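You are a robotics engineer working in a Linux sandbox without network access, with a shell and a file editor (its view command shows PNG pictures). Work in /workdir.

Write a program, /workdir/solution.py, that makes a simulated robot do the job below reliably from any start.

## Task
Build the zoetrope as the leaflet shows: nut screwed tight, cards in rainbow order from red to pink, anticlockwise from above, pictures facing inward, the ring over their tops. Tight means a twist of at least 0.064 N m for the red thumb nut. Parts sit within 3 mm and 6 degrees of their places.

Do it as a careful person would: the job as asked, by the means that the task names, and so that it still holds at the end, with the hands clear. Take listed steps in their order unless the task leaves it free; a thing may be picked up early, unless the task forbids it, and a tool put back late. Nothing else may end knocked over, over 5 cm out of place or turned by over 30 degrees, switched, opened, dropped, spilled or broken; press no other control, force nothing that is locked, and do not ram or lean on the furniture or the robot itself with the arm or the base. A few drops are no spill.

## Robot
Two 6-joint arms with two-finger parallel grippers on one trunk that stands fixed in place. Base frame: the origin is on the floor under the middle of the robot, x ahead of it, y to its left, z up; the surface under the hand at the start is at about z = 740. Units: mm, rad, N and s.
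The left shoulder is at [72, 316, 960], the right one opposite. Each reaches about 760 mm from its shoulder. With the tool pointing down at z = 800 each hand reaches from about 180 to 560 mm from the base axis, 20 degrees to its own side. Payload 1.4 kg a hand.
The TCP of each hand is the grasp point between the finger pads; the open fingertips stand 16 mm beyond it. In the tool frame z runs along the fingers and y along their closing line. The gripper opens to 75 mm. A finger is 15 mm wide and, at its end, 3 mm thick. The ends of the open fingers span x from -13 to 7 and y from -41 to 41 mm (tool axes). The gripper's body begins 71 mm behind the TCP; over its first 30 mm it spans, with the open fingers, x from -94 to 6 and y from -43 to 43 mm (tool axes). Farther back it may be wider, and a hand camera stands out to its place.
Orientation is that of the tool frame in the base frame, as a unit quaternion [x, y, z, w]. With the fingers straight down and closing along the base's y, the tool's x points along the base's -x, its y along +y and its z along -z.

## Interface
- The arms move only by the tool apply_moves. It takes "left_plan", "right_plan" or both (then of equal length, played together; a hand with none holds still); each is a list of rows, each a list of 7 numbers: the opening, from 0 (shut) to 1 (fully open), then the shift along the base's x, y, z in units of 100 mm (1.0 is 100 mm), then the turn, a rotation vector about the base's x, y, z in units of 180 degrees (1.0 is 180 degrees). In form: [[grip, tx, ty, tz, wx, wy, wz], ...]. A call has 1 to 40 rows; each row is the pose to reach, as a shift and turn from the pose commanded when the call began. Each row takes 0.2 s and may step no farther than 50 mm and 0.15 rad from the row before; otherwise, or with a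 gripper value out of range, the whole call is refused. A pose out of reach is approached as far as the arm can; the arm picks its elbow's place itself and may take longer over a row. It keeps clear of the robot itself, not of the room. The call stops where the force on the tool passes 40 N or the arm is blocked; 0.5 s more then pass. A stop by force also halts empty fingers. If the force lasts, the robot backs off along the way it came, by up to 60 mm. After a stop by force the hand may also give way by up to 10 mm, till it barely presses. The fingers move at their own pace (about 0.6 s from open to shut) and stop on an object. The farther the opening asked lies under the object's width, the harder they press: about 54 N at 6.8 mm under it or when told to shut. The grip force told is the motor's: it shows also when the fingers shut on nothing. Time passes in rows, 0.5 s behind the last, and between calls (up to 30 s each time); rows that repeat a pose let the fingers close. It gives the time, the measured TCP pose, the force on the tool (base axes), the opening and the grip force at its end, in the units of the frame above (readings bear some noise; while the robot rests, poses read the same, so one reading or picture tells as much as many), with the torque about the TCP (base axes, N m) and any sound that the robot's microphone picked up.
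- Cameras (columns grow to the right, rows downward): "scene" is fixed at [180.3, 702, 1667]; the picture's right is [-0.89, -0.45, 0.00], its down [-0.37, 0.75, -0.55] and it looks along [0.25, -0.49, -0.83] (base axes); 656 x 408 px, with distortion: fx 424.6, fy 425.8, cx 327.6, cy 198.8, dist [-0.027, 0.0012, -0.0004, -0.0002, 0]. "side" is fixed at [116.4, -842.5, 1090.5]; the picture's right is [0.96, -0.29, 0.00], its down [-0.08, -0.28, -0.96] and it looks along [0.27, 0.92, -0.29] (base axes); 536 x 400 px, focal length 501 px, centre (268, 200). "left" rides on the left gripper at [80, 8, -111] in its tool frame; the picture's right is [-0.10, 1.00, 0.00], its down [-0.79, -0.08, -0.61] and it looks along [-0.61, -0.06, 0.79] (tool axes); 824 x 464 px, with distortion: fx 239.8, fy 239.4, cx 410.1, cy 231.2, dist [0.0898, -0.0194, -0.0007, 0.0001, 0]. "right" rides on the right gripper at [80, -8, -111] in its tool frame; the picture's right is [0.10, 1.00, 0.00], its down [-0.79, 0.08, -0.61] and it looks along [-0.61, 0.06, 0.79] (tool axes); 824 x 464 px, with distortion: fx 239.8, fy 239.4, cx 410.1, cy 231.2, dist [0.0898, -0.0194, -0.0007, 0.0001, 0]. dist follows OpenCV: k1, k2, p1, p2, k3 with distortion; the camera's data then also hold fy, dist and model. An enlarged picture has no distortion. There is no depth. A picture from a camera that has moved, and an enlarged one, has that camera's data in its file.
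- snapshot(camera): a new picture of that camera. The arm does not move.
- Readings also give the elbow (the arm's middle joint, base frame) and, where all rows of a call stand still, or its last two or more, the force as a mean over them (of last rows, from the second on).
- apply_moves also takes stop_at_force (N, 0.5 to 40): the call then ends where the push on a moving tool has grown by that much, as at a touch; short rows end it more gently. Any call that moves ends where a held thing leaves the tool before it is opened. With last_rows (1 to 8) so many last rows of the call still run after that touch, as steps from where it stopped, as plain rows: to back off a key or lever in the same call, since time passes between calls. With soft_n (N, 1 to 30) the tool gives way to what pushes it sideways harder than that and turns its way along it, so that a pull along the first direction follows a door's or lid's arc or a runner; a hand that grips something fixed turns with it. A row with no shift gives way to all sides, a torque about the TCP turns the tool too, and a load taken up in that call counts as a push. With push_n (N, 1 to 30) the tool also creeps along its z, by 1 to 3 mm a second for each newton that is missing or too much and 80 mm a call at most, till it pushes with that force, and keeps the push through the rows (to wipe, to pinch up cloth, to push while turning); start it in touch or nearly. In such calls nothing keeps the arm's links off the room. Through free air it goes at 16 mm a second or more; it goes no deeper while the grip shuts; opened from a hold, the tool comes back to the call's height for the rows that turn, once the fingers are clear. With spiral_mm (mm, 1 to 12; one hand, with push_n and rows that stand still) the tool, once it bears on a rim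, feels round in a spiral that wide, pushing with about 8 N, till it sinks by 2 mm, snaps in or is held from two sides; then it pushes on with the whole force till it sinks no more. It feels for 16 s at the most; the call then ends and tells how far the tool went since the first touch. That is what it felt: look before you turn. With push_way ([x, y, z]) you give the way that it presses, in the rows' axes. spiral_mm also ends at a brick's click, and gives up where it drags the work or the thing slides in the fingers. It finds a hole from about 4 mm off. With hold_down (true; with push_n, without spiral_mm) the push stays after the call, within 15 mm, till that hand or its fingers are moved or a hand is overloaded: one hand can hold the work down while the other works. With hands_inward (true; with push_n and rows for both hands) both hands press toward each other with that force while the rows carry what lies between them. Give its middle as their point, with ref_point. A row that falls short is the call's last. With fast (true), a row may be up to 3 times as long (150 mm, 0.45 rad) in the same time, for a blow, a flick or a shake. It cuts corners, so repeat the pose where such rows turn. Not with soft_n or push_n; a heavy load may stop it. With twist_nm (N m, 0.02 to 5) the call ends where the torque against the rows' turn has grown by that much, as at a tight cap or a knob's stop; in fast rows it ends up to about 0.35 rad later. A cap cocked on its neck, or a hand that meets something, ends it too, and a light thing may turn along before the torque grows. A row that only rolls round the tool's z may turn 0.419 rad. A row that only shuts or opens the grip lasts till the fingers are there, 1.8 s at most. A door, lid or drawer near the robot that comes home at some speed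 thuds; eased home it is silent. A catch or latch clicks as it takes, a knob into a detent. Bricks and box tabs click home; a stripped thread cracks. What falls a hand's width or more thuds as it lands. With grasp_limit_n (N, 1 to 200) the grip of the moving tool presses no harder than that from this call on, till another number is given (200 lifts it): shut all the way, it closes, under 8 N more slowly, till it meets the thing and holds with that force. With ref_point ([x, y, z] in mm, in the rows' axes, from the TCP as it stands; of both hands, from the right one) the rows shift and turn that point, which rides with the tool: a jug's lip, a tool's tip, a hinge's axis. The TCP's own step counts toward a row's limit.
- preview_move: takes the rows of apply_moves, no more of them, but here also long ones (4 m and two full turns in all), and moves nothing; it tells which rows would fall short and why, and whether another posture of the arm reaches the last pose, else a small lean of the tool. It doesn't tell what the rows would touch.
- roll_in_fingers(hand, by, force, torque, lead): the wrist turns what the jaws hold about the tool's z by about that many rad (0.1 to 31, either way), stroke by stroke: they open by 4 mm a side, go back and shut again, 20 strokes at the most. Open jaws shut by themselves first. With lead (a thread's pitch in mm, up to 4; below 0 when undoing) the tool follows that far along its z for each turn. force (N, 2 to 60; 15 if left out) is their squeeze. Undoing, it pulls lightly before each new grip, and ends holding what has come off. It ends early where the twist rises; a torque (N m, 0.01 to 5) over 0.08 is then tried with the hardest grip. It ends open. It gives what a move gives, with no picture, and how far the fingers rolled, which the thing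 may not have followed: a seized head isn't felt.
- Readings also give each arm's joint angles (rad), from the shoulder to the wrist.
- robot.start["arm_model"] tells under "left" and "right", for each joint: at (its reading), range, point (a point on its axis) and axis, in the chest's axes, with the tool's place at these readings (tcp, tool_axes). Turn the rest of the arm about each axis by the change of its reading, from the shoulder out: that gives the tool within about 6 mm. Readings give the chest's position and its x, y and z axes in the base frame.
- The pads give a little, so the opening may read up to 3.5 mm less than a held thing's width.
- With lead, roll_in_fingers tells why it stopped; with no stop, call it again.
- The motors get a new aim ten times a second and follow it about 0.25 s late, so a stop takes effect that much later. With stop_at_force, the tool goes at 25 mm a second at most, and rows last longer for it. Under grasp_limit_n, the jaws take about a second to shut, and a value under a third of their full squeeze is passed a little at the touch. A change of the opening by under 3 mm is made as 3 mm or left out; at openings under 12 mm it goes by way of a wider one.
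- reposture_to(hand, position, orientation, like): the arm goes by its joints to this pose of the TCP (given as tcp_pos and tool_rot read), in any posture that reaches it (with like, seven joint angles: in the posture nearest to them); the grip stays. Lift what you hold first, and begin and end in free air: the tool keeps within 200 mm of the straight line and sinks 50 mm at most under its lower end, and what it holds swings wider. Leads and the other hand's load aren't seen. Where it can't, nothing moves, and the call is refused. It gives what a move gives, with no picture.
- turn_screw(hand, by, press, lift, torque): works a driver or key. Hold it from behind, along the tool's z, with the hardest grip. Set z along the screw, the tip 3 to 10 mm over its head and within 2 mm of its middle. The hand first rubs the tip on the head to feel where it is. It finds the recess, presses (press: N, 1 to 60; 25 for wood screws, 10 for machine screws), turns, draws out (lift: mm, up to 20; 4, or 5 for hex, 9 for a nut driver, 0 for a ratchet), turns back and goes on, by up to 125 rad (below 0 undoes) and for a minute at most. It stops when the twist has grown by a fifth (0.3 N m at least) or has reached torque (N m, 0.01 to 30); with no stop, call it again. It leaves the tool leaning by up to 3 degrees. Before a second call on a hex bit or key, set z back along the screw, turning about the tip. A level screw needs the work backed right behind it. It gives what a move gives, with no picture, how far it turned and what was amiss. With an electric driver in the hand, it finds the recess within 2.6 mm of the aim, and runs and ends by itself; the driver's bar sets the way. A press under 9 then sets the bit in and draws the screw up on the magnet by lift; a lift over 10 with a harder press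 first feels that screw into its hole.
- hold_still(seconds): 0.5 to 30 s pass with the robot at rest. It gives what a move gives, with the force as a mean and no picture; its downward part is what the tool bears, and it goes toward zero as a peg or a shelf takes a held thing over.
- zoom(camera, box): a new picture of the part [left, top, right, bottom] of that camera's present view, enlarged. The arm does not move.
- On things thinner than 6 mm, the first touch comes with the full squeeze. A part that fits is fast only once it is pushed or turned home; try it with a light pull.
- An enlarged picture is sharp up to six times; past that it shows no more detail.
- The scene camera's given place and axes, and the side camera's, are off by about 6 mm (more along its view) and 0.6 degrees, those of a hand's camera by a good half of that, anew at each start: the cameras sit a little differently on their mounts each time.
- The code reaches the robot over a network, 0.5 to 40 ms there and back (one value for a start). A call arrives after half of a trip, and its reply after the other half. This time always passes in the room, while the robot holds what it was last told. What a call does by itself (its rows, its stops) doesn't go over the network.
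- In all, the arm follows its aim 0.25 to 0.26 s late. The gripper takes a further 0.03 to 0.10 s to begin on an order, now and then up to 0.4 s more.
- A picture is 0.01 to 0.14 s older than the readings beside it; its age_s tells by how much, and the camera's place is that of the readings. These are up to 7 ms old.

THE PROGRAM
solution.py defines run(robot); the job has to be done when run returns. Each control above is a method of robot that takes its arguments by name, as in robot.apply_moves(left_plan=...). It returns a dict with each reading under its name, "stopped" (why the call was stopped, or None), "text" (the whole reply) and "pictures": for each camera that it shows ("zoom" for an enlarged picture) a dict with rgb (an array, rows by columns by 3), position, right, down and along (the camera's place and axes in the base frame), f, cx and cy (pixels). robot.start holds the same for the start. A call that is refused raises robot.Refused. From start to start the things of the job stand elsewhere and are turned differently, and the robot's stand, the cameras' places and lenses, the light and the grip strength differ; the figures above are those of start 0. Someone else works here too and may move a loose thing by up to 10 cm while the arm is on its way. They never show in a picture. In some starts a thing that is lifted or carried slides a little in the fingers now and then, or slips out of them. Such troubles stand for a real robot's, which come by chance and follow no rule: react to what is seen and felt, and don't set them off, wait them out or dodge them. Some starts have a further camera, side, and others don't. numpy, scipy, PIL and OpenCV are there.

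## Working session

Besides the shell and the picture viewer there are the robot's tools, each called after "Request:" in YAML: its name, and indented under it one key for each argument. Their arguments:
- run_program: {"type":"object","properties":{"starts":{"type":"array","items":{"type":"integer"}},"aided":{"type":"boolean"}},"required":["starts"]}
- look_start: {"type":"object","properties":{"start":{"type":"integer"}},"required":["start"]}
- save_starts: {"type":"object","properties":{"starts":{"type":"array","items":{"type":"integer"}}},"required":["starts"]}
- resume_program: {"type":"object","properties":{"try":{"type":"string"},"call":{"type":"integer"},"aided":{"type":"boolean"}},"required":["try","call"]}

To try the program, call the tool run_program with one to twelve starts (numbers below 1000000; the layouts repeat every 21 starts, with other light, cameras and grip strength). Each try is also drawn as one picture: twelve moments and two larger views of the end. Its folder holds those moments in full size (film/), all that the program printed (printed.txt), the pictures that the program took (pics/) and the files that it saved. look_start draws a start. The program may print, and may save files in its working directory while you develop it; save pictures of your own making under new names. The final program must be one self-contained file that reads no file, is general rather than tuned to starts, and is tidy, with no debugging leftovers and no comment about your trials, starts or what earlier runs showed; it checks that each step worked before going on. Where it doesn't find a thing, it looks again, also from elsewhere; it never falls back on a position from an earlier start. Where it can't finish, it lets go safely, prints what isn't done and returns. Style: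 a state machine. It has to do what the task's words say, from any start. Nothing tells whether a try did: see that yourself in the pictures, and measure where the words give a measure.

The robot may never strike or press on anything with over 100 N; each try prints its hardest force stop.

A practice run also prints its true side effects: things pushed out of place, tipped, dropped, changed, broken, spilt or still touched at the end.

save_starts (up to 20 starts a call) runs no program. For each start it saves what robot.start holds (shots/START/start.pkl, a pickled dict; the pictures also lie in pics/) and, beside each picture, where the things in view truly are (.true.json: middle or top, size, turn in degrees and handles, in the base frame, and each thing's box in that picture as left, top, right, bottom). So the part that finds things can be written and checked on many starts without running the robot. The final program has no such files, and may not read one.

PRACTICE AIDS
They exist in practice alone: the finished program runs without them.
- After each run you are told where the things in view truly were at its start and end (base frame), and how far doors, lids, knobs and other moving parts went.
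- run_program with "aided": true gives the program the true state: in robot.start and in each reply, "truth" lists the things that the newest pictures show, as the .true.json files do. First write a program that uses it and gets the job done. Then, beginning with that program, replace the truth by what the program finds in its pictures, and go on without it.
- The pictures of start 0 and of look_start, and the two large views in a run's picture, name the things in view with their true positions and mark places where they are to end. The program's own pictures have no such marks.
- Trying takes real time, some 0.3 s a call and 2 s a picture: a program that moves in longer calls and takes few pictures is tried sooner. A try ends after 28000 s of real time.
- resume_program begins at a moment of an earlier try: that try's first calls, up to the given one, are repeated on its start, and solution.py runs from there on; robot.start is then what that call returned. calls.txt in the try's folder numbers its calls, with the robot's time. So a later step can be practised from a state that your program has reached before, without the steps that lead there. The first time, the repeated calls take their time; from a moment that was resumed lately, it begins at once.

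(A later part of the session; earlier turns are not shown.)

```bash
cd /workdir; cp -r src src_v7; grep -n "TROUBLE\|next:" runs/045_start30/trace.txt | tail -30; tail -90 runs/045_start30/trace.txt | cut -c1-200
```

```text
311:== checkpoint 459 t=611 next: insert_card (cpu 1)
346:== checkpoint 484 t=630 next: seat_card (cpu 3)
348:== checkpoint 488 t=635 next: check_part (cpu 0)
353:== checkpoint 490 t=635 next: take_card (cpu 0)
357:== checkpoint 502 t=652 next: insert_card (cpu 1)
392:== checkpoint 527 t=671 next: seat_card (cpu 3)
394:== checkpoint 531 t=676 next: check_part (cpu 0)
399:== checkpoint 533 t=676 next: take_card (cpu 0)
403:== checkpoint 546 t=698 next: insert_card (cpu 1)
422:== checkpoint 560 t=718 next: seat_card (cpu 1)
424:== checkpoint 564 t=724 next: check_part (cpu 0)
429:== checkpoint 566 t=724 next: take_card (cpu 0)
433:== checkpoint 579 t=745 next: insert_card (cpu 1)
468:== checkpoint 604 t=767 next: seat_card (cpu 3)
470:== checkpoint 608 t=773 next: check_part (cpu 0)
475:== checkpoint 610 t=773 next: take_card (cpu 0)
479:== checkpoint 620 t=789 next: insert_card (cpu 1)
514:== checkpoint 645 t=810 next: seat_card (cpu 3)
516:== checkpoint 649 t=815 next: check_part (cpu 0)
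521:== checkpoint 651 t=815 next: take_card (cpu 0)
522:== checkpoint 651 t=815 next: spin_turntable (cpu 0)
529:== checkpoint 662 t=834 next: take_card (cpu 1)
533:== checkpoint 670 t=848 next: insert_card (cpu 1)
618:== checkpoint 722 t=891 next: seat_card (cpu 8)
622:== checkpoint 730 t=900 next: check_part (cpu 0)
627:!! TROUBLE at call 732
629:== checkpoint 734 t=903 next: find_part (cpu 0)
634:== checkpoint 739 t=907 next: fit_ring (cpu 0)
657:== checkpoint 784 t=955 next: check_part (cpu 2)
663:== checkpoint 786 t=955 next: finish (cpu 0)
   [697] fit slots share 0.50 at [357.76  36.58 795.95] yaw 37.2
  [697] lift_card -> True lag [ 0.46  0.22 -1.4 ]
   [699] fit look_at_load orange step [ 0.26 -0.07  0.15] [-0.02  0.05 -0.31] share 1.00
   [700] fit look turntable step [ 2.06 -0.53  3.91] [ 0.08 -0.08 -0.  ] share 0.92 at [360.32  37.01 795.91]
   [700] fit slots share 1.00 at [361.06  36.16 795.07] yaw 29.4
 [701 t=876] aim_card(orange card, 0)
   [703] fit look_at_load orange step [-0.04 -0.11  0.01] [ 0.1  -0.17 -0.14] share 0.87
   [704] fit look turntable step [-1.53 -1.37  1.04] [-0.01  0.04 -0.  ] share 0.75 at [360.18  34.57 793.04]
   [704] fit slots share 0.25 at [360.    34.98 792.66] yaw 25.1
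   [704] fit slots share 0.00 at [360.18  34.57 793.04] yaw 7.4
  [704] card_corners -> [ 21.99  -1.37   6.31 -23.6   -1.43  12.43] lag [-0.22  0.49 -0.2 ]
   [706] fit look_at_load orange step [ 0.27 -0.11  0.15] [ 0.05 -0.08 -0.22] share 0.96
   [707] fit look turntable step [-0.99  0.63  1.4 ] [-0.08  0.02  0.  ] share 0.75 at [359.73  33.76 793.4 ]
   [707] fit slots share 0.00 at [359.73  33.76 793.4 ] yaw 24.4
   [707] fit slots share 0.00 at [359.73  33.76 793.4 ] yaw 7.4
  [707] card_corners -> [ 21.95  -1.29   3.69 -23.65  -1.19   9.73] lag [-0.02  0.8   0.18]
   [709] fit look_at_load orange step [-1.26  0.18  0.75] [-0.77 -5.67 -0.5 ] share 0.74
   [710] fit look turntable step [0.09 0.94 1.26] [-0.11 -0.03  0.  ] share 0.75 at [360.11  33.7  793.26]
   [710] fit slots share 0.12 at [360.97  34.09 793.3 ] yaw 24.1
   [710] fit slots share 0.12 at [361.64  33.9  793.82] yaw 6.6
  [710] card_corners -> [ 28.19  -0.27   5.08 -17.78   0.12   6.52] lag [-0.6   1.26 -0.99]
   [712] fit look_at_load orange step [ 2.4  -0.23 -3.57] [-0.51 -0.84 -0.57] share 0.78
   [713] fit look turntable step [1.45 2.48 1.42] [ 0.08  0.   -0.  ] share 0.83 at [360.96  35.65 793.42]
   [713] fit slots share 0.12 at [360.23  35.33 793.38] yaw 24.7
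   [713] fit slots share 0.60 at [361.44  37.04 793.78] yaw 49.1
  [713] card_corners -> [ -4.29  -1.26  -1.59 -47.26  13.95   4.6 ] lag [ 0.43  1.59 -0.96]
   [715] fit look_at_load orange step [-0.24 -0.34  0.47] [0.32 1.49 0.13] share 0.79
   [716] fit look turntable step [-3.79  2.8   3.36] [ 0.1  -0.06 -0.  ] share 0.75 at [356.95  35.93 795.36]
   [716] fit slots share 0.25 at [356.91  36.58 794.87] yaw 44.6
   [716] fit slots share 0.00 at [356.95  35.93 795.36] yaw 27.1
  [716] card_corners -> [ 15.3   -1.49   1.53 -30.04  -2.12   9.26] lag [ 0.76  1.87 -1.07]
   [718] fit look_at_load orange step [ 0.63 -0.39 -0.61] [ 0.33 -1.75  0.1 ] share 0.80
   [719] fit look turntable step [-1.74 -4.18  0.15] [ 0.01 -0.01 -0.  ] share 0.82 at [359.4   33.37 792.15]
   [719] fit slots share 0.00 at [359.4   33.37 792.15] yaw 44.1
   [719] fit slots share 0.00 at [359.4   33.37 792.15] yaw 27.1
  [719] card_corners -> [ 26.71  -0.59   6.76 -19.02  -0.49  11.76] lag [ 0.37  1.5  -0.84]
  [719] aim_card -> True lag [ 0.37  1.5  -0.84]
  [719] card_corners -> [ 26.71  -0.59   6.76 -19.02  -0.49  11.76] lag [ 0.37  1.5  -0.84]
   [722] fit look turntable step [-1.07  1.96  1.84] [-0.03  0.08  0.  ] share 0.64 at [357.67  35.17 793.84]
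   [722] fit slots share 0.50 at [358.78  37.46 793.12] yaw 51.7
   [722] fit slots share 0.50 at [358.78  37.46 793.12] yaw 51.7
  [722] card_corners -> [ 14.04  -1.53  -7.23 -31.92  -2.02  -5.35] lag [ 4.33 -1.45  4.79]
  [722] enter_slot -> True lag [ 4.33 -1.45  4.79]
== checkpoint 722 t=891 next: seat_card (cpu 8)
  [723] card_corners -> [  1.34  -3.02  -9.22 -44.53  -3.11  -5.8 ] lag [13.41 -7.77 11.73]
   [call 726 apply_moves] heard: thud
  [727] card_corners -> [ 13.29   1.72 -15.15 -32.68   1.72 -13.39] lag [ 4.34 -4.87  5.4 ]
== checkpoint 730 t=900 next: check_part (cpu 0)
   [731] fit look turntable step [-1.75  6.2  -2.73] [-0.08  0.02 -0.  ] share 0.77 at [352.2   39.02 789.27]
   [731] fit slots share 0.62 at [353.38  39.55 789.52] yaw 47.7
   [732] fit standing_card orange step [-0.06  0.38  5.17] [ 0.1  -0.04  0.08] share 0.59
  [732] take_in -> False lag [ 0.2   0.56 -1.17]
!! TROUBLE at call 732
check_part: the orange card is not on its seat
== checkpoint 734 t=903 next: find_part (cpu 0)
   [738] fit look turntable step [-3.79  4.75  0.99] [-0.06  0.03 -0.  ] share 0.45 at [347.33  39.88 792.99]
   [738] fit slots share 0.88 at [347.51  39.65 793.14] yaw 51.5
   [739] fit standing_card orange step [-0.09  0.52 -0.45] [ 0.65 -0.23  0.  ] share 0.96
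  [739] take_in -> True lag [-1.   -0.12 -1.  ]
== checkpoint 739 t=907 next: fit_ring (cpu 0)
 [739 t=907] pick(right ring tilt0 lean0)
   [746] fit look ring step [ 2.98 -0.01 -1.61] [-0.15  0.05  0.  ] share 0.94 at [ 465.56 -364.4   738.39]
   [751] fit look_at_load ring step [0.81 0.06 0.75] [0.04 0.09 0.  ] share 0.99 at [ 466.65 -365.83  762.74]
 [752 t=932] hover(0.52, 144.9, [0. 0.])
   [753] fit look_at_load ring step [ 0.01  0.01 -0.01] [ 0.02 -0.06 -0.  ] share 0.81 at [347.69  40.22 899.7 ]
   [754] fit look nut step [ 0.83 -1.83  0.92] [ 0.03 -0.05  0.  ] share 0.70 at [349.49  39.11 845.42]
   [758] fit look_at_load ring step [ 0.12 -0.   -0.14] [ 0.11 -0.02 -0.  ] share 0.83 at [349.72  39.82 886.53]
   [759] fit look nut step [0.49 0.86 0.31] [ 0.06 -0.1   0.  ] share 0.89 at [349.13  40.14 844.81]
   [763] fit look_at_load ring step [ 0.07 -0.02 -0.02] [ 0.07  0.04 -0.  ] share 0.79 at [349.19  39.27 884.57]
   [764] fit look nut step [-0.44  1.13  0.26] [ 0.11 -0.05  0.  ] share 0.83 at [347.99  40.71 844.76]
   [768] fit look_at_load ring step [-0.21  0.02  0.17] [-0.14  0.01 -0.  ] share 0.76 at [347.99  40.89 886.61]
   [769] fit look nut step [-0.2  -0.6   0.32] [ 0.02 -0.05  0.  ] share 0.81 at [348.24  40.37 844.82]
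  [769] hover -> None lag [ 1.2  -1.21  0.27]
  [776] touch_down -> None lag [ 0.07 -0.41  2.97]
   [777] fit look nut step [-0.3   0.61  0.76] [-0.02 -0.07  0.  ] share 0.83 at [347.6   40.61 845.26]
   [778] fit ring_miss ring step [-0.11  0.18  0.28] [ 0.08 -0.03 -0.  ] share 0.81 at [346.64  41.58 867.22]
   [778] fit ring_miss nut step [1.73 0.6  0.  ] [ 0. -0. -0.] share 0.73 at [348.21  42.33 843.02]
  [778] ring_miss -> [-1.57 -0.76 -2.25] lag [ 0.07 -0.41  2.97]
   [781] fit look nut step [-0.41 -0.31  0.84] [-0.07 -0.1  -0.  ] share 0.80 at [347.69  40.18 845.34]
   [782] fit ring_miss ring step [-0.06  0.47  0.01] [ 0.09 -0.03 -0.  ] share 0.85 at [347.99  42.33 867.07]
   [782] fit ring_miss nut step [2.13 0.73 0.  ] [-0.  0. -0.] share 0.77 at [348.45  42.3  842.88]
  [782] ring_miss -> [-0.46  0.03 -2.47] lag [-0.11 -0.77  2.91]
== checkpoint 784 t=955 next: check_part (cpu 2)
   [785] fit look nut step [-0.09  0.09  0.16] [-0.03 -0.01 -0.  ] share 0.78 at [347.77  40.23 844.66]
   [786] fit ring_miss ring step [-0.11  1.88 -2.69] [ 0.04  0.13 -0.  ] share 0.84 at [347.54  42.05 866.85]
   [786] fit ring_miss nut step [1.41 0.46 0.  ] [ 0. -0. -0.] share 0.81 at [348.29  41.62 842.65]
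  [786] ring_miss -> [-0.76  0.43 -2.  ] lag [-0.54 -0.77  1.12]
  [786] take_in -> True lag [-0.54 -0.77  1.12]
== checkpoint 786 t=955 next: finish (cpu 0)
The zoetrope is built.
```

View /workdir/runs/045_start30/film.png

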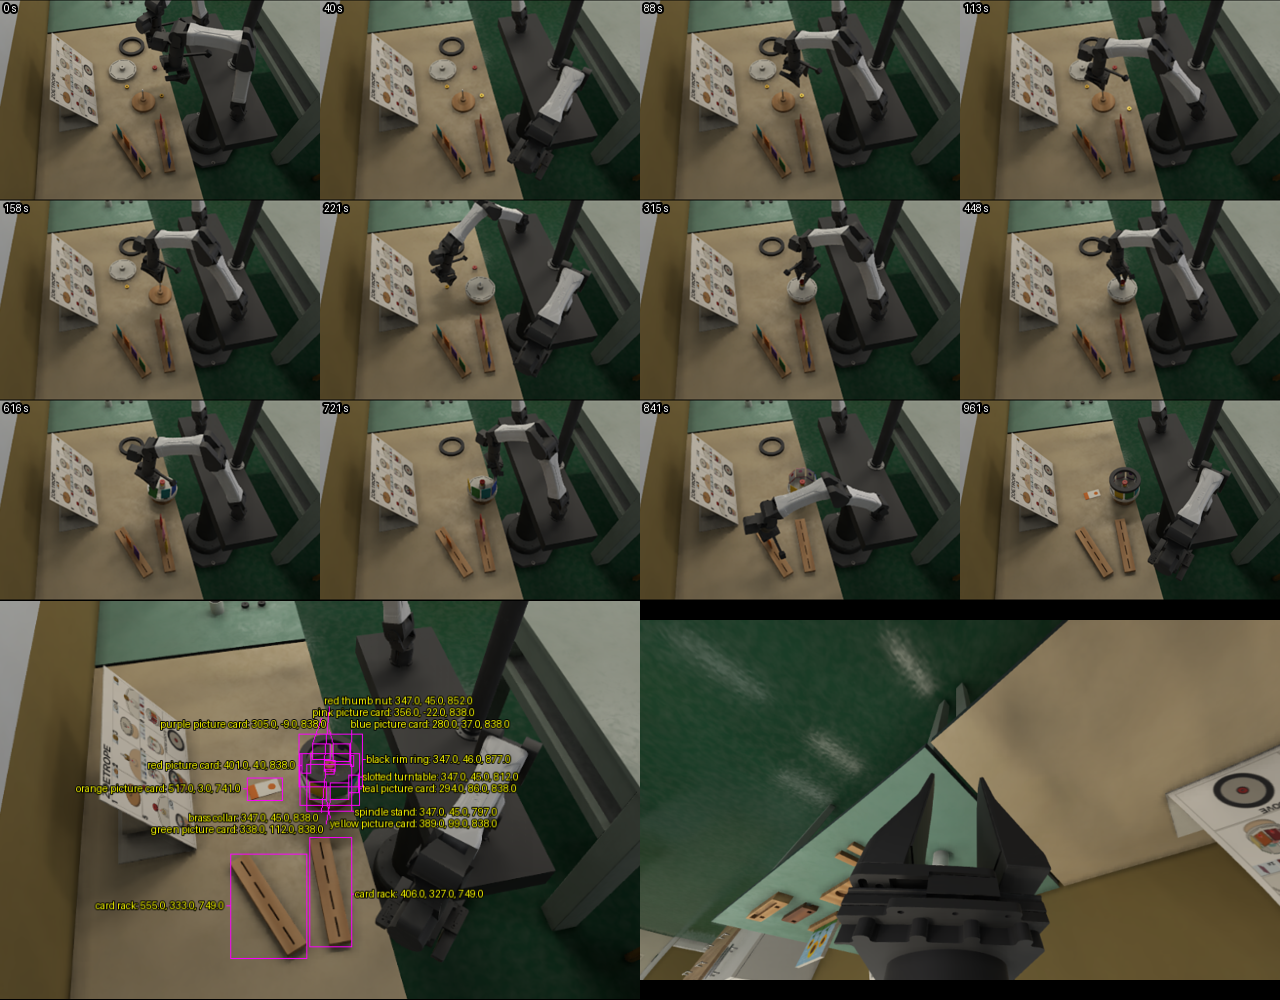

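```bash
cd /workdir && sed -n 514,575p runs/045_start30/trace.txt | cut -c1-170; cat tmp/v.py; ls runs/045_start30/pics | tail -70 | tr '\n' ' '
```

```text
== checkpoint 645 t=810 next: seat_card (cpu 3)
  [646] card_corners -> [-22.78   0.14 -18.88  23.22   0.17 -18.54] lag [-0.37 -0.01  1.28]
== checkpoint 649 t=815 next: check_part (cpu 0)
   [650] fit look turntable step [-0.93 -1.02  1.84] [ 0.05 -0.04 -0.  ] share 0.61 at [357.87  33.65 793.84]
   [650] fit slots share 1.00 at [358.14  33.69 793.08] yaw -48.3
   [651] fit standing_card red step [ 0.28 -0.02 -0.68] [-1.7   0.19 -0.07] share 1.00
  [651] take_in -> True lag [-1.07 -1.07 -0.81]
== checkpoint 651 t=815 next: take_card (cpu 0)
== checkpoint 651 t=815 next: spin_turntable (cpu 0)
 [651 t=815] spin_by(left blue card tilt0 lean0, 0.79)
   [654] fit look turntable step [1.01 1.17 1.53] [-0.1  -0.05 -0.  ] share 0.96 at [359.6   33.73 793.53]
   [654] fit slots share 1.00 at [359.66  32.87 792.38] yaw -48.4
   [655] fit standing_card blue step [ 0.65 -0.55 -0.49] [ 0.01  0.13 -0.23] share 1.00
   [662] fit look turntable step [-0.72  0.47  2.  ] [-0.07  0.05  0.  ] share 0.71 at [358.95  33.53 794.  ]
   [662] fit slots share 1.00 at [359.64  33.01 792.86] yaw -4.8
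== checkpoint 662 t=834 next: take_card (cpu 1)
 [662 t=834] pick(left orange card tilt24 lean0)
   [665] fit look rack step [0.99 1.18 1.2 ] [0.01 0.06 0.33] share 0.87 at [561.34 326.47 741.2 ]
   [666] fit standing_card orange step [ 0.32  0.4  -0.56] [ 0.61 -0.16 -0.71] share 0.85
== checkpoint 670 t=848 next: insert_card (cpu 1)
   [672] fit look_at_load orange step [-2.88 -0.05 -1.1 ] [-0.03 -0.01 -0.33] share 1.00
   [673] fit look turntable step [1.87 1.   1.8 ] [-0.06 -0.08 -0.  ] share 0.79 at [361.38  33.96 793.8 ]
   [673] fit slots share 1.00 at [361.24  33.29 793.27] yaw -4.8
 [674 t=854] aim_card(orange card, 0)
   [676] fit look_at_load orange step [-0.65  0.02 -0.17] [ 0.03 -0.44 -0.09] share 0.91
   [677] fit look turntable step [-0.05  0.86  2.25] [-0.18 -0.01  0.  ] share 0.94 at [361.3   34.3  794.25]
   [677] fit slots share 0.50 at [360.63  34.6  794.09] yaw -8.3
   [677] fit slots share 0.62 at [360.18  34.18 793.35] yaw 17.1
  [677] card_corners -> [ -7.5   -2.47   3.44 -49.83  14.46   9.54] lag [-1.03  1.48 -0.98]
   [679] fit look_at_load orange step [ 0.16  0.03 -0.14] [-0.03  0.77 -0.2 ] share 0.65
   [680] fit look turntable step [1.37 3.65 4.38] [ 0.1  -0.23 -0.  ] share 0.88 at [360.3   38.04 796.38]
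   [680] fit slots share 0.50 at [360.59  39.33 795.45] yaw 20.8
   [680] fit slots share 0.50 at [360.77  39.19 795.59] yaw 21.1
  [680] card_corners -> [ 14.48  -1.32   0.46 -30.97  -1.12   7.56] lag [-0.17  0.35 -1.11]
   [682] fit look_at_load orange step [-1.13  0.17  6.3 ] [-0.28 -1.09 -0.28] share 0.86
   [683] fit look turntable step [ 1.22 -1.6   2.63] [ 0.04 -0.06 -0.  ] share 0.86 at [360.99  36.91 794.63]
   [683] fit slots share 1.00 at [361.21  36.69 794.69] yaw 12.5
  [683] card_corners -> [ 27.27   3.73  11.72 -18.2    0.05  17.63] lag [-0.47 -0.34 -0.51]
   [685] fit look_at_load orange step [ 0.42  0.05 -5.88] [-0.09 -0.28 -0.15] share 0.71
   [686] fit look turntable step [-0.04  1.71  4.18] [ 0.12 -0.01 -0.  ] share 0.67 at [360.85  38.41 796.18]
   [686] fit slots share 0.38 at [360.72  38.66 795.93] yaw 6.8
   [686] fit slots share 0.62 at [360.2   38.9  795.68] yaw 31.8
  [686] card_corners -> [ -3.74  -2.54  -2.57 -46.95  12.11   3.3 ] lag [-1.06  0.44  0.11]
   [688] fit look_at_load orange step [ 0.97 -0.05 -0.31] [-0.03  1.2  -0.36] share 1.00
   [689] fit look turntable step [-1.56 -2.22  2.48] [ 0.15  0.13 -0.  ] share 0.73 at [360.01  36.21 794.48]
   [689] fit slots share 0.00 at [360.01  36.21 794.48] yaw 26.8
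   [689] fit slots share 0.00 at [360.01  36.21 794.48] yaw 9.8
  [689] card_corners -> [ 21.62  -2.91   3.09 -23.81  -2.45  10.3 ] lag [ 0.09  0.93 -1.4 ]
   [691] fit look_at_load orange step [ 0.15 -0.13  0.08] [ 0.12  0.09 -0.18] share 0.92
   [692] fit look turntable step [-1.11 -2.85  0.04] [ 0.   -0.03  0.  ] share 0.71 at [359.75  33.75 792.04]
   [692] fit slots share 0.00 at [359.75  33.75 792.04] yaw 26.8
   [692] fit slots share 0.00 at [359.75  33.75 792.04] yaw 9.8
  [692] card_corners -> [ 22.04  -1.73   6.39 -23.49  -1.85  13.02] lag [ 0.26  1.16 -0.83]
  [692] aim_card -> True lag [ 0.26  1.16 -0.83]
  [692] card_corners -> [ 22.04  -1.73   6.39 -23.49  -1.85  13.02] lag [ 0.26  1.16 -0.83]
   [695] fit look turntable step [0.07 1.41 1.39] [0.01 0.08 0.  ] share 0.92 at [358.39  35.47 793.39]
   [695] fit slots share 0.62 at [358.35  36.   793.16] yaw 35.3
  [695] card_corners -> [ 11.29  -3.91  -5.76 -34.67  -3.07  -3.88] lag [ 5.79 -3.08  6.1 ]
  [695] enter_slot -> False lag [ 5.79 -3.08  6.1 ]
   [697] fit look turntable step [-0.09 -0.25  4.58] [ 0.04 -0.04  0.  ] share 0.83 at [358.36  35.67 796.58]
   [697] fit slots share 0.50 at [357.8   36.56 795.97] yaw 37.3
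   [697] fit slots share 0.50 at [357.76  36.58 795.95] yaw 37.2
import sys; sys.path.insert(0,'/workdir/dev')
from lite import *
R=Run(sys.argv[1]); ims=[]
for n in [int(x) for x in sys.argv[2].split(',')]:
    im=np.clip(cv2.imread(R.files[n])[...,::-1]*1.3,0,255).astype(np.uint8).copy(); cv2.putText(im,str(n),(5,25),0,0.9,(255,255,0),2); ims.append(im)
tile(ims,int(sys.argv[3]),size=(int(sys.argv[4]),int(sys.argv[4])))
755_zoom.json 755_zoom.png 756_zoom.json 756_zoom.png 758_zoom.json 758_zoom.png 759_zoom.json 759_zoom.png 761_zoom.json 761_zoom.png 762_zoom.json 762_zoom.png 764_zoom.json 764_zoom.png 765_zoom.json 765_zoom.png 767_zoom.json 767_zoom.png 768_zoom.json 768_zoom.png 771_zoom.json 771_zoom.png 772_zoom.json 772_zoom.png 775_zoom.json 775_zoom.png 784_zoom.json 784_zoom.png 785_zoom.json 785_zoom.png 790_left.json 790_left.png 791_zoom.json 791_zoom.png 792_zoom.json 792_zoom.png 797_right.json 797_right.png 799_zoom.json 799_zoom.png 804_zoom.json 804_zoom.png 807_zoom.json 807_zoom.png 808_zoom.json 808_zoom.png 812_zoom.json 812_zoom.png 813_zoom.json 813_zoom.png 817_zoom.json 817_zoom.png 818_zoom.json 818_zoom.png 822_zoom.json 822_zoom.png 823_zoom.json 823_zoom.png 831_zoom.json 831_zoom.png 832_zoom.json 832_zoom.png 835_zoom.json 835_zoom.png 836_zoom.json 836_zoom.png 839_zoom.json 839_zoom.png 840_zoom.json 840_zoom.png 
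```

```bash
cd /workdir && python3 tmp/v.py 045_start30 673,677,680,683,731,739 3 520; cat dev/lite.py; cat src/25_shapes.py
```

```text
"""light replay: pictures on demand"""
import sys,re; sys.path.insert(0,'/workdir/dev')
from off import *
import off
class Run:
    def __init__(s,name):
        s.name=name; s.d='/workdir/runs/'+name
        s.st,s.log=pickle.load(open(s.d+'/calls.pkl','rb')); s.trace=open(s.d+'/trace.txt').read()
        files=[f for f in sorted(glob.glob(s.d+'/pics/*.png'),key=lambda f:int(os.path.basename(f).split('_')[0])) if not os.path.basename(f).startswith('000_')]
        ns=[i+1 for i,l in enumerate(s.log) if l[0] in('zoom','snapshot')]
        s.cks=sorted(int(f[-8:-4]) for f in glob.glob(s.d+'/ck_*.pkl'))
        first=int(re.search(r'\[(?:call )?(\d+)',s.trace)[1]); s.n0=0
        if s.cks and s.cks[-1]>len(s.log): s.n0=int(open(s.d+'/n0').read())
        s.files=dict(zip([n+s.n0 for n in ns],files[len(files)-len(ns):]))
    def job(s,n):
        ck=max(c for c in s.cks if c<n)
        return thaw(open(s.d+'/ck_%04d.pkl'%ck,'rb').read(),Fake(s.st))
    def pic(s,n,job):
        name,kw,rep=s.log[n-1-s.n0]; arm=[a for a in job.shop.arms if a.name==kw['camera']][0]
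        arm.read(next(l[2] for l in s.log[n-1-s.n0::-1] if l[0]=='apply_moves' and kw['camera']+'_plan' in l[1]))
        data=dict(rep['pictures']['zoom' if name=='zoom' else kw['camera']]); data['rgb']=cv2.imread(s.files[n])[...,::-1]
        return arm.placed(data)
    def calls(s,pattern): return [int(x) for x in re.findall(r'\[(\d+)\] '+pattern,s.trace)]
COL='(?:red|orange|yellow|green|teal|blue|purple|pink)'
# ---------------------------------------------------------------- the parts' shapes
# Each part's frame has its origin under its middle and z up. A card's picture faces its y.

SLOT_APOTHEM, SLOT_LENGTH, SLOT_WIDTH, SLOT_DEPTH, DISC_TOP = 67.1, 46.6, 3.2, 15.0, 17.9
RACK_SIZE, RACK_SLOTS, RACK_FLOOR, RACK_PLAY = (270.0, 50.0, 18.0), (-99.0, -33.0, 33.0, 99.0), 5.0, 7 * DEG
CARD_SIZE = (46.0, 2.75, 85.0)
SPINDLE_TIP = 115.0


def stand_outlines(eye):
    return [turned([(0, 0), (60.8, 0), (62, 1.2), (62, 12.4), (60.8, 13.6), (14, 28)], eye, 144, -WARMER)]


def turntable_outlines(eye):
    return [turned([(0, 0), (76, 0), (77, 1), (77, 16.8), (75.9, 17.9), (0, 17.9)], eye, 48, WARMER)]


def slot_pose(index):
    """A slot's mouth in the turntable's frame, turned as its card is to stand."""
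    return upright(0, 0, DISC_TOP, index * math.pi / 4) @ upright(SLOT_APOTHEM, 0, 0, math.pi / 2)


def slot_outlines(indices):
    corners = np.array([(-1, -1, 0), (1, -1, 0), (1, 1, 0), (-1, 1, 0)]) * (SLOT_LENGTH / 2, SLOT_WIDTH / 2, 0)
    outline = joined([segment(*carry(slot_pose(index), corners[[i, i - 1]]), (2, 8)[i % 2], slot_pose(index)[:3, 3],
                              LIGHTER, (0.35, 0.04)[i % 2]) for index in indices for i in range(4)])
    return lambda eye: [outline]


def ring_outlines(eye):
    return [turned([(68, 0), (79, 0), (79.5, 0.5), (79.5, 15), (78.5, 16), (59.5, 16), (58.6, 15.1), (58.6, 0),
                    (68, 0)], eye, 48, LIGHTER)]


def collar_outlines(eye):
    return [turned([(0, 0), (10.1, 0), (10.75, 0.65), (10.75, 11.35), (10.1, 12), (0, 12)], eye, 24, -WARMER)]


def nut_outlines(eye):
    return [turned([(0, 4.7), (13.35, 4.7), (13.35, 12.9), (12.65, 14), (0, 14)], eye, 64, LESS_RED)]


def rack_outlines(eye):
    return [box_contour(RACK_SIZE, eye, (16, 4, 2), -WARMER)]


def card_outlines(change):
    return lambda eye: [box_contour(CARD_SIZE, eye, (10, 3, 16), change, (1, 1))]


def drum(*profile):
    """A convex turned shape, given its corners as (radius, z)."""
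    return Hull(np.vstack([ring_points(1.02 * radius, z, 16) for radius, z in profile]))


def block(length, width, height):
    return Hull(box_corners((-length / 2, length / 2), (-width / 2, width / 2), (0, height)))


def hoop(inner, outer, height):
    """A ring as convex pieces."""
    rims = [ring_points(radius, z, 12) for radius in (inner, 1.03 * outer) for z in (0, height)]
    return [Hull([rim[i - k] for rim in rims for k in (0, 1)]) for i in range(12)]


def lathe(*profile):
    """Points on a turned shape, given its corners as (radius, z)."""
    points = []
    for start, end in zip(profile, profile[1:]):
        for radius, z in np.linspace(start, end, 2 + int(math.dist(start, end) / 8)):
            points.append(ring_points(radius, z, max(6, int(radius))))
    return np.vstack(points)


def slab(length, width, height):
    """Points on the top and the sides of a box that stands on the origin."""
    spans = [np.linspace(low, high, 2 + int((high - low) / 8))
             for low, high in ((-length / 2, length / 2), (-width / 2, width / 2), (0, height))]
    points = box_corners(*spans)
    return points[(np.abs(points) >= np.array([length / 2, width / 2, height]) - 0.01).any(1)]


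class Kind:
    """How a kind of thing looks and how it is held.

    The first `bodies` of its solids carry its outlines. The fingers close on `width`,
    with their tips at the height `floor`.
    """

    def __init__(self, material, radii, outlines, surface, solids, width=0.0, floor=0.0, bodies=1):
        self.material, (self.inner, self.outer) = material, radii
        self.outlines, self.surface, self.solids, self.bodies = outlines, surface, solids, bodies
        self.width, self.floor = width, floor
        self.height = surface[:, 2].max()
        self.corners = np.vstack([solid.corners for solid in solids])


KINDS = {
    "stand": Kind("wood", (0, 62), stand_outlines,
                  lathe((62, 0), (62, 13), (14, 28), (14, 40), (4, 40), (4, SPINDLE_TIP)),
                  [drum((62, 0), (62, 13), (14, 28)), drum((14, 28), (14, 40)), drum((4, 40), (4, SPINDLE_TIP))],
                  8, 75),
    "turntable": Kind("white", (0, 77), turntable_outlines, lathe((77, 0), (77, 18), (16, 18), (16, 40), (4, 40)),
                      [drum((77, 0), (77, 18)), drum((16, 18), (16, 40))], 32, 22),
    "ring": Kind("black", (58, 80), ring_outlines, lathe((58, 0), (58, 16), (80, 16), (80, 0)),
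                 hoop(58, 80, 16), 21, 3, bodies=12),
    "collar": Kind("brass", (3, 11), collar_outlines, lathe((11, 0), (11, 12), (4, 12)),
                   [drum((11, 0), (11, 12))], 22, 3),
    "nut": Kind("red", (0, 14), nut_outlines, lathe((9, 0), (14, 4), (14, 14), (3, 14)),
                [drum((9, 0), (14, 4), (14, 14))], 28, 4),
    "rack": Kind("wood", (0, 137), rack_outlines, slab(*RACK_SIZE), [block(*RACK_SIZE)]),
    "card": Kind(None, (0, 23), None, slab(*CARD_SIZE), [block(*CARD_SIZE)], 3, 65),
}


class Thing:
    """A thing and its pose. The things of one `group` stand on each other and move as one."""

    def __init__(self, name, pose):
        self.name, self.kind, self.pose = name, KINDS[name], pose
        self.label, self.colour, self.group = name, None, [self]

    @property
    def place(self):
        return self.pose[:3, 3]

    @property
    def resting(self):
        """Its pose, with its group set upright on the table."""
        base = self.group[0].pose
        return level(base, TABLE) @ inverse(base) @ self.pose

    @property
    def surface(self):
        return carry(self.pose, self.kind.surface)

    def move_to(self, pose):
        motion = pose @ inverse(self.pose)
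        for member in self.group:
            member.pose = motion @ member.pose

    def leave(self):
        if self is not self.group[0]:
            self.group.remove(self)
            self.group = [self]

    def join(self, other, pose):
        """Comes to stand on another thing, at a pose in that one's frame."""
        self.leave()
        self.pose, self.group = other.pose @ pose, other.group
        self.group.append(self)
```

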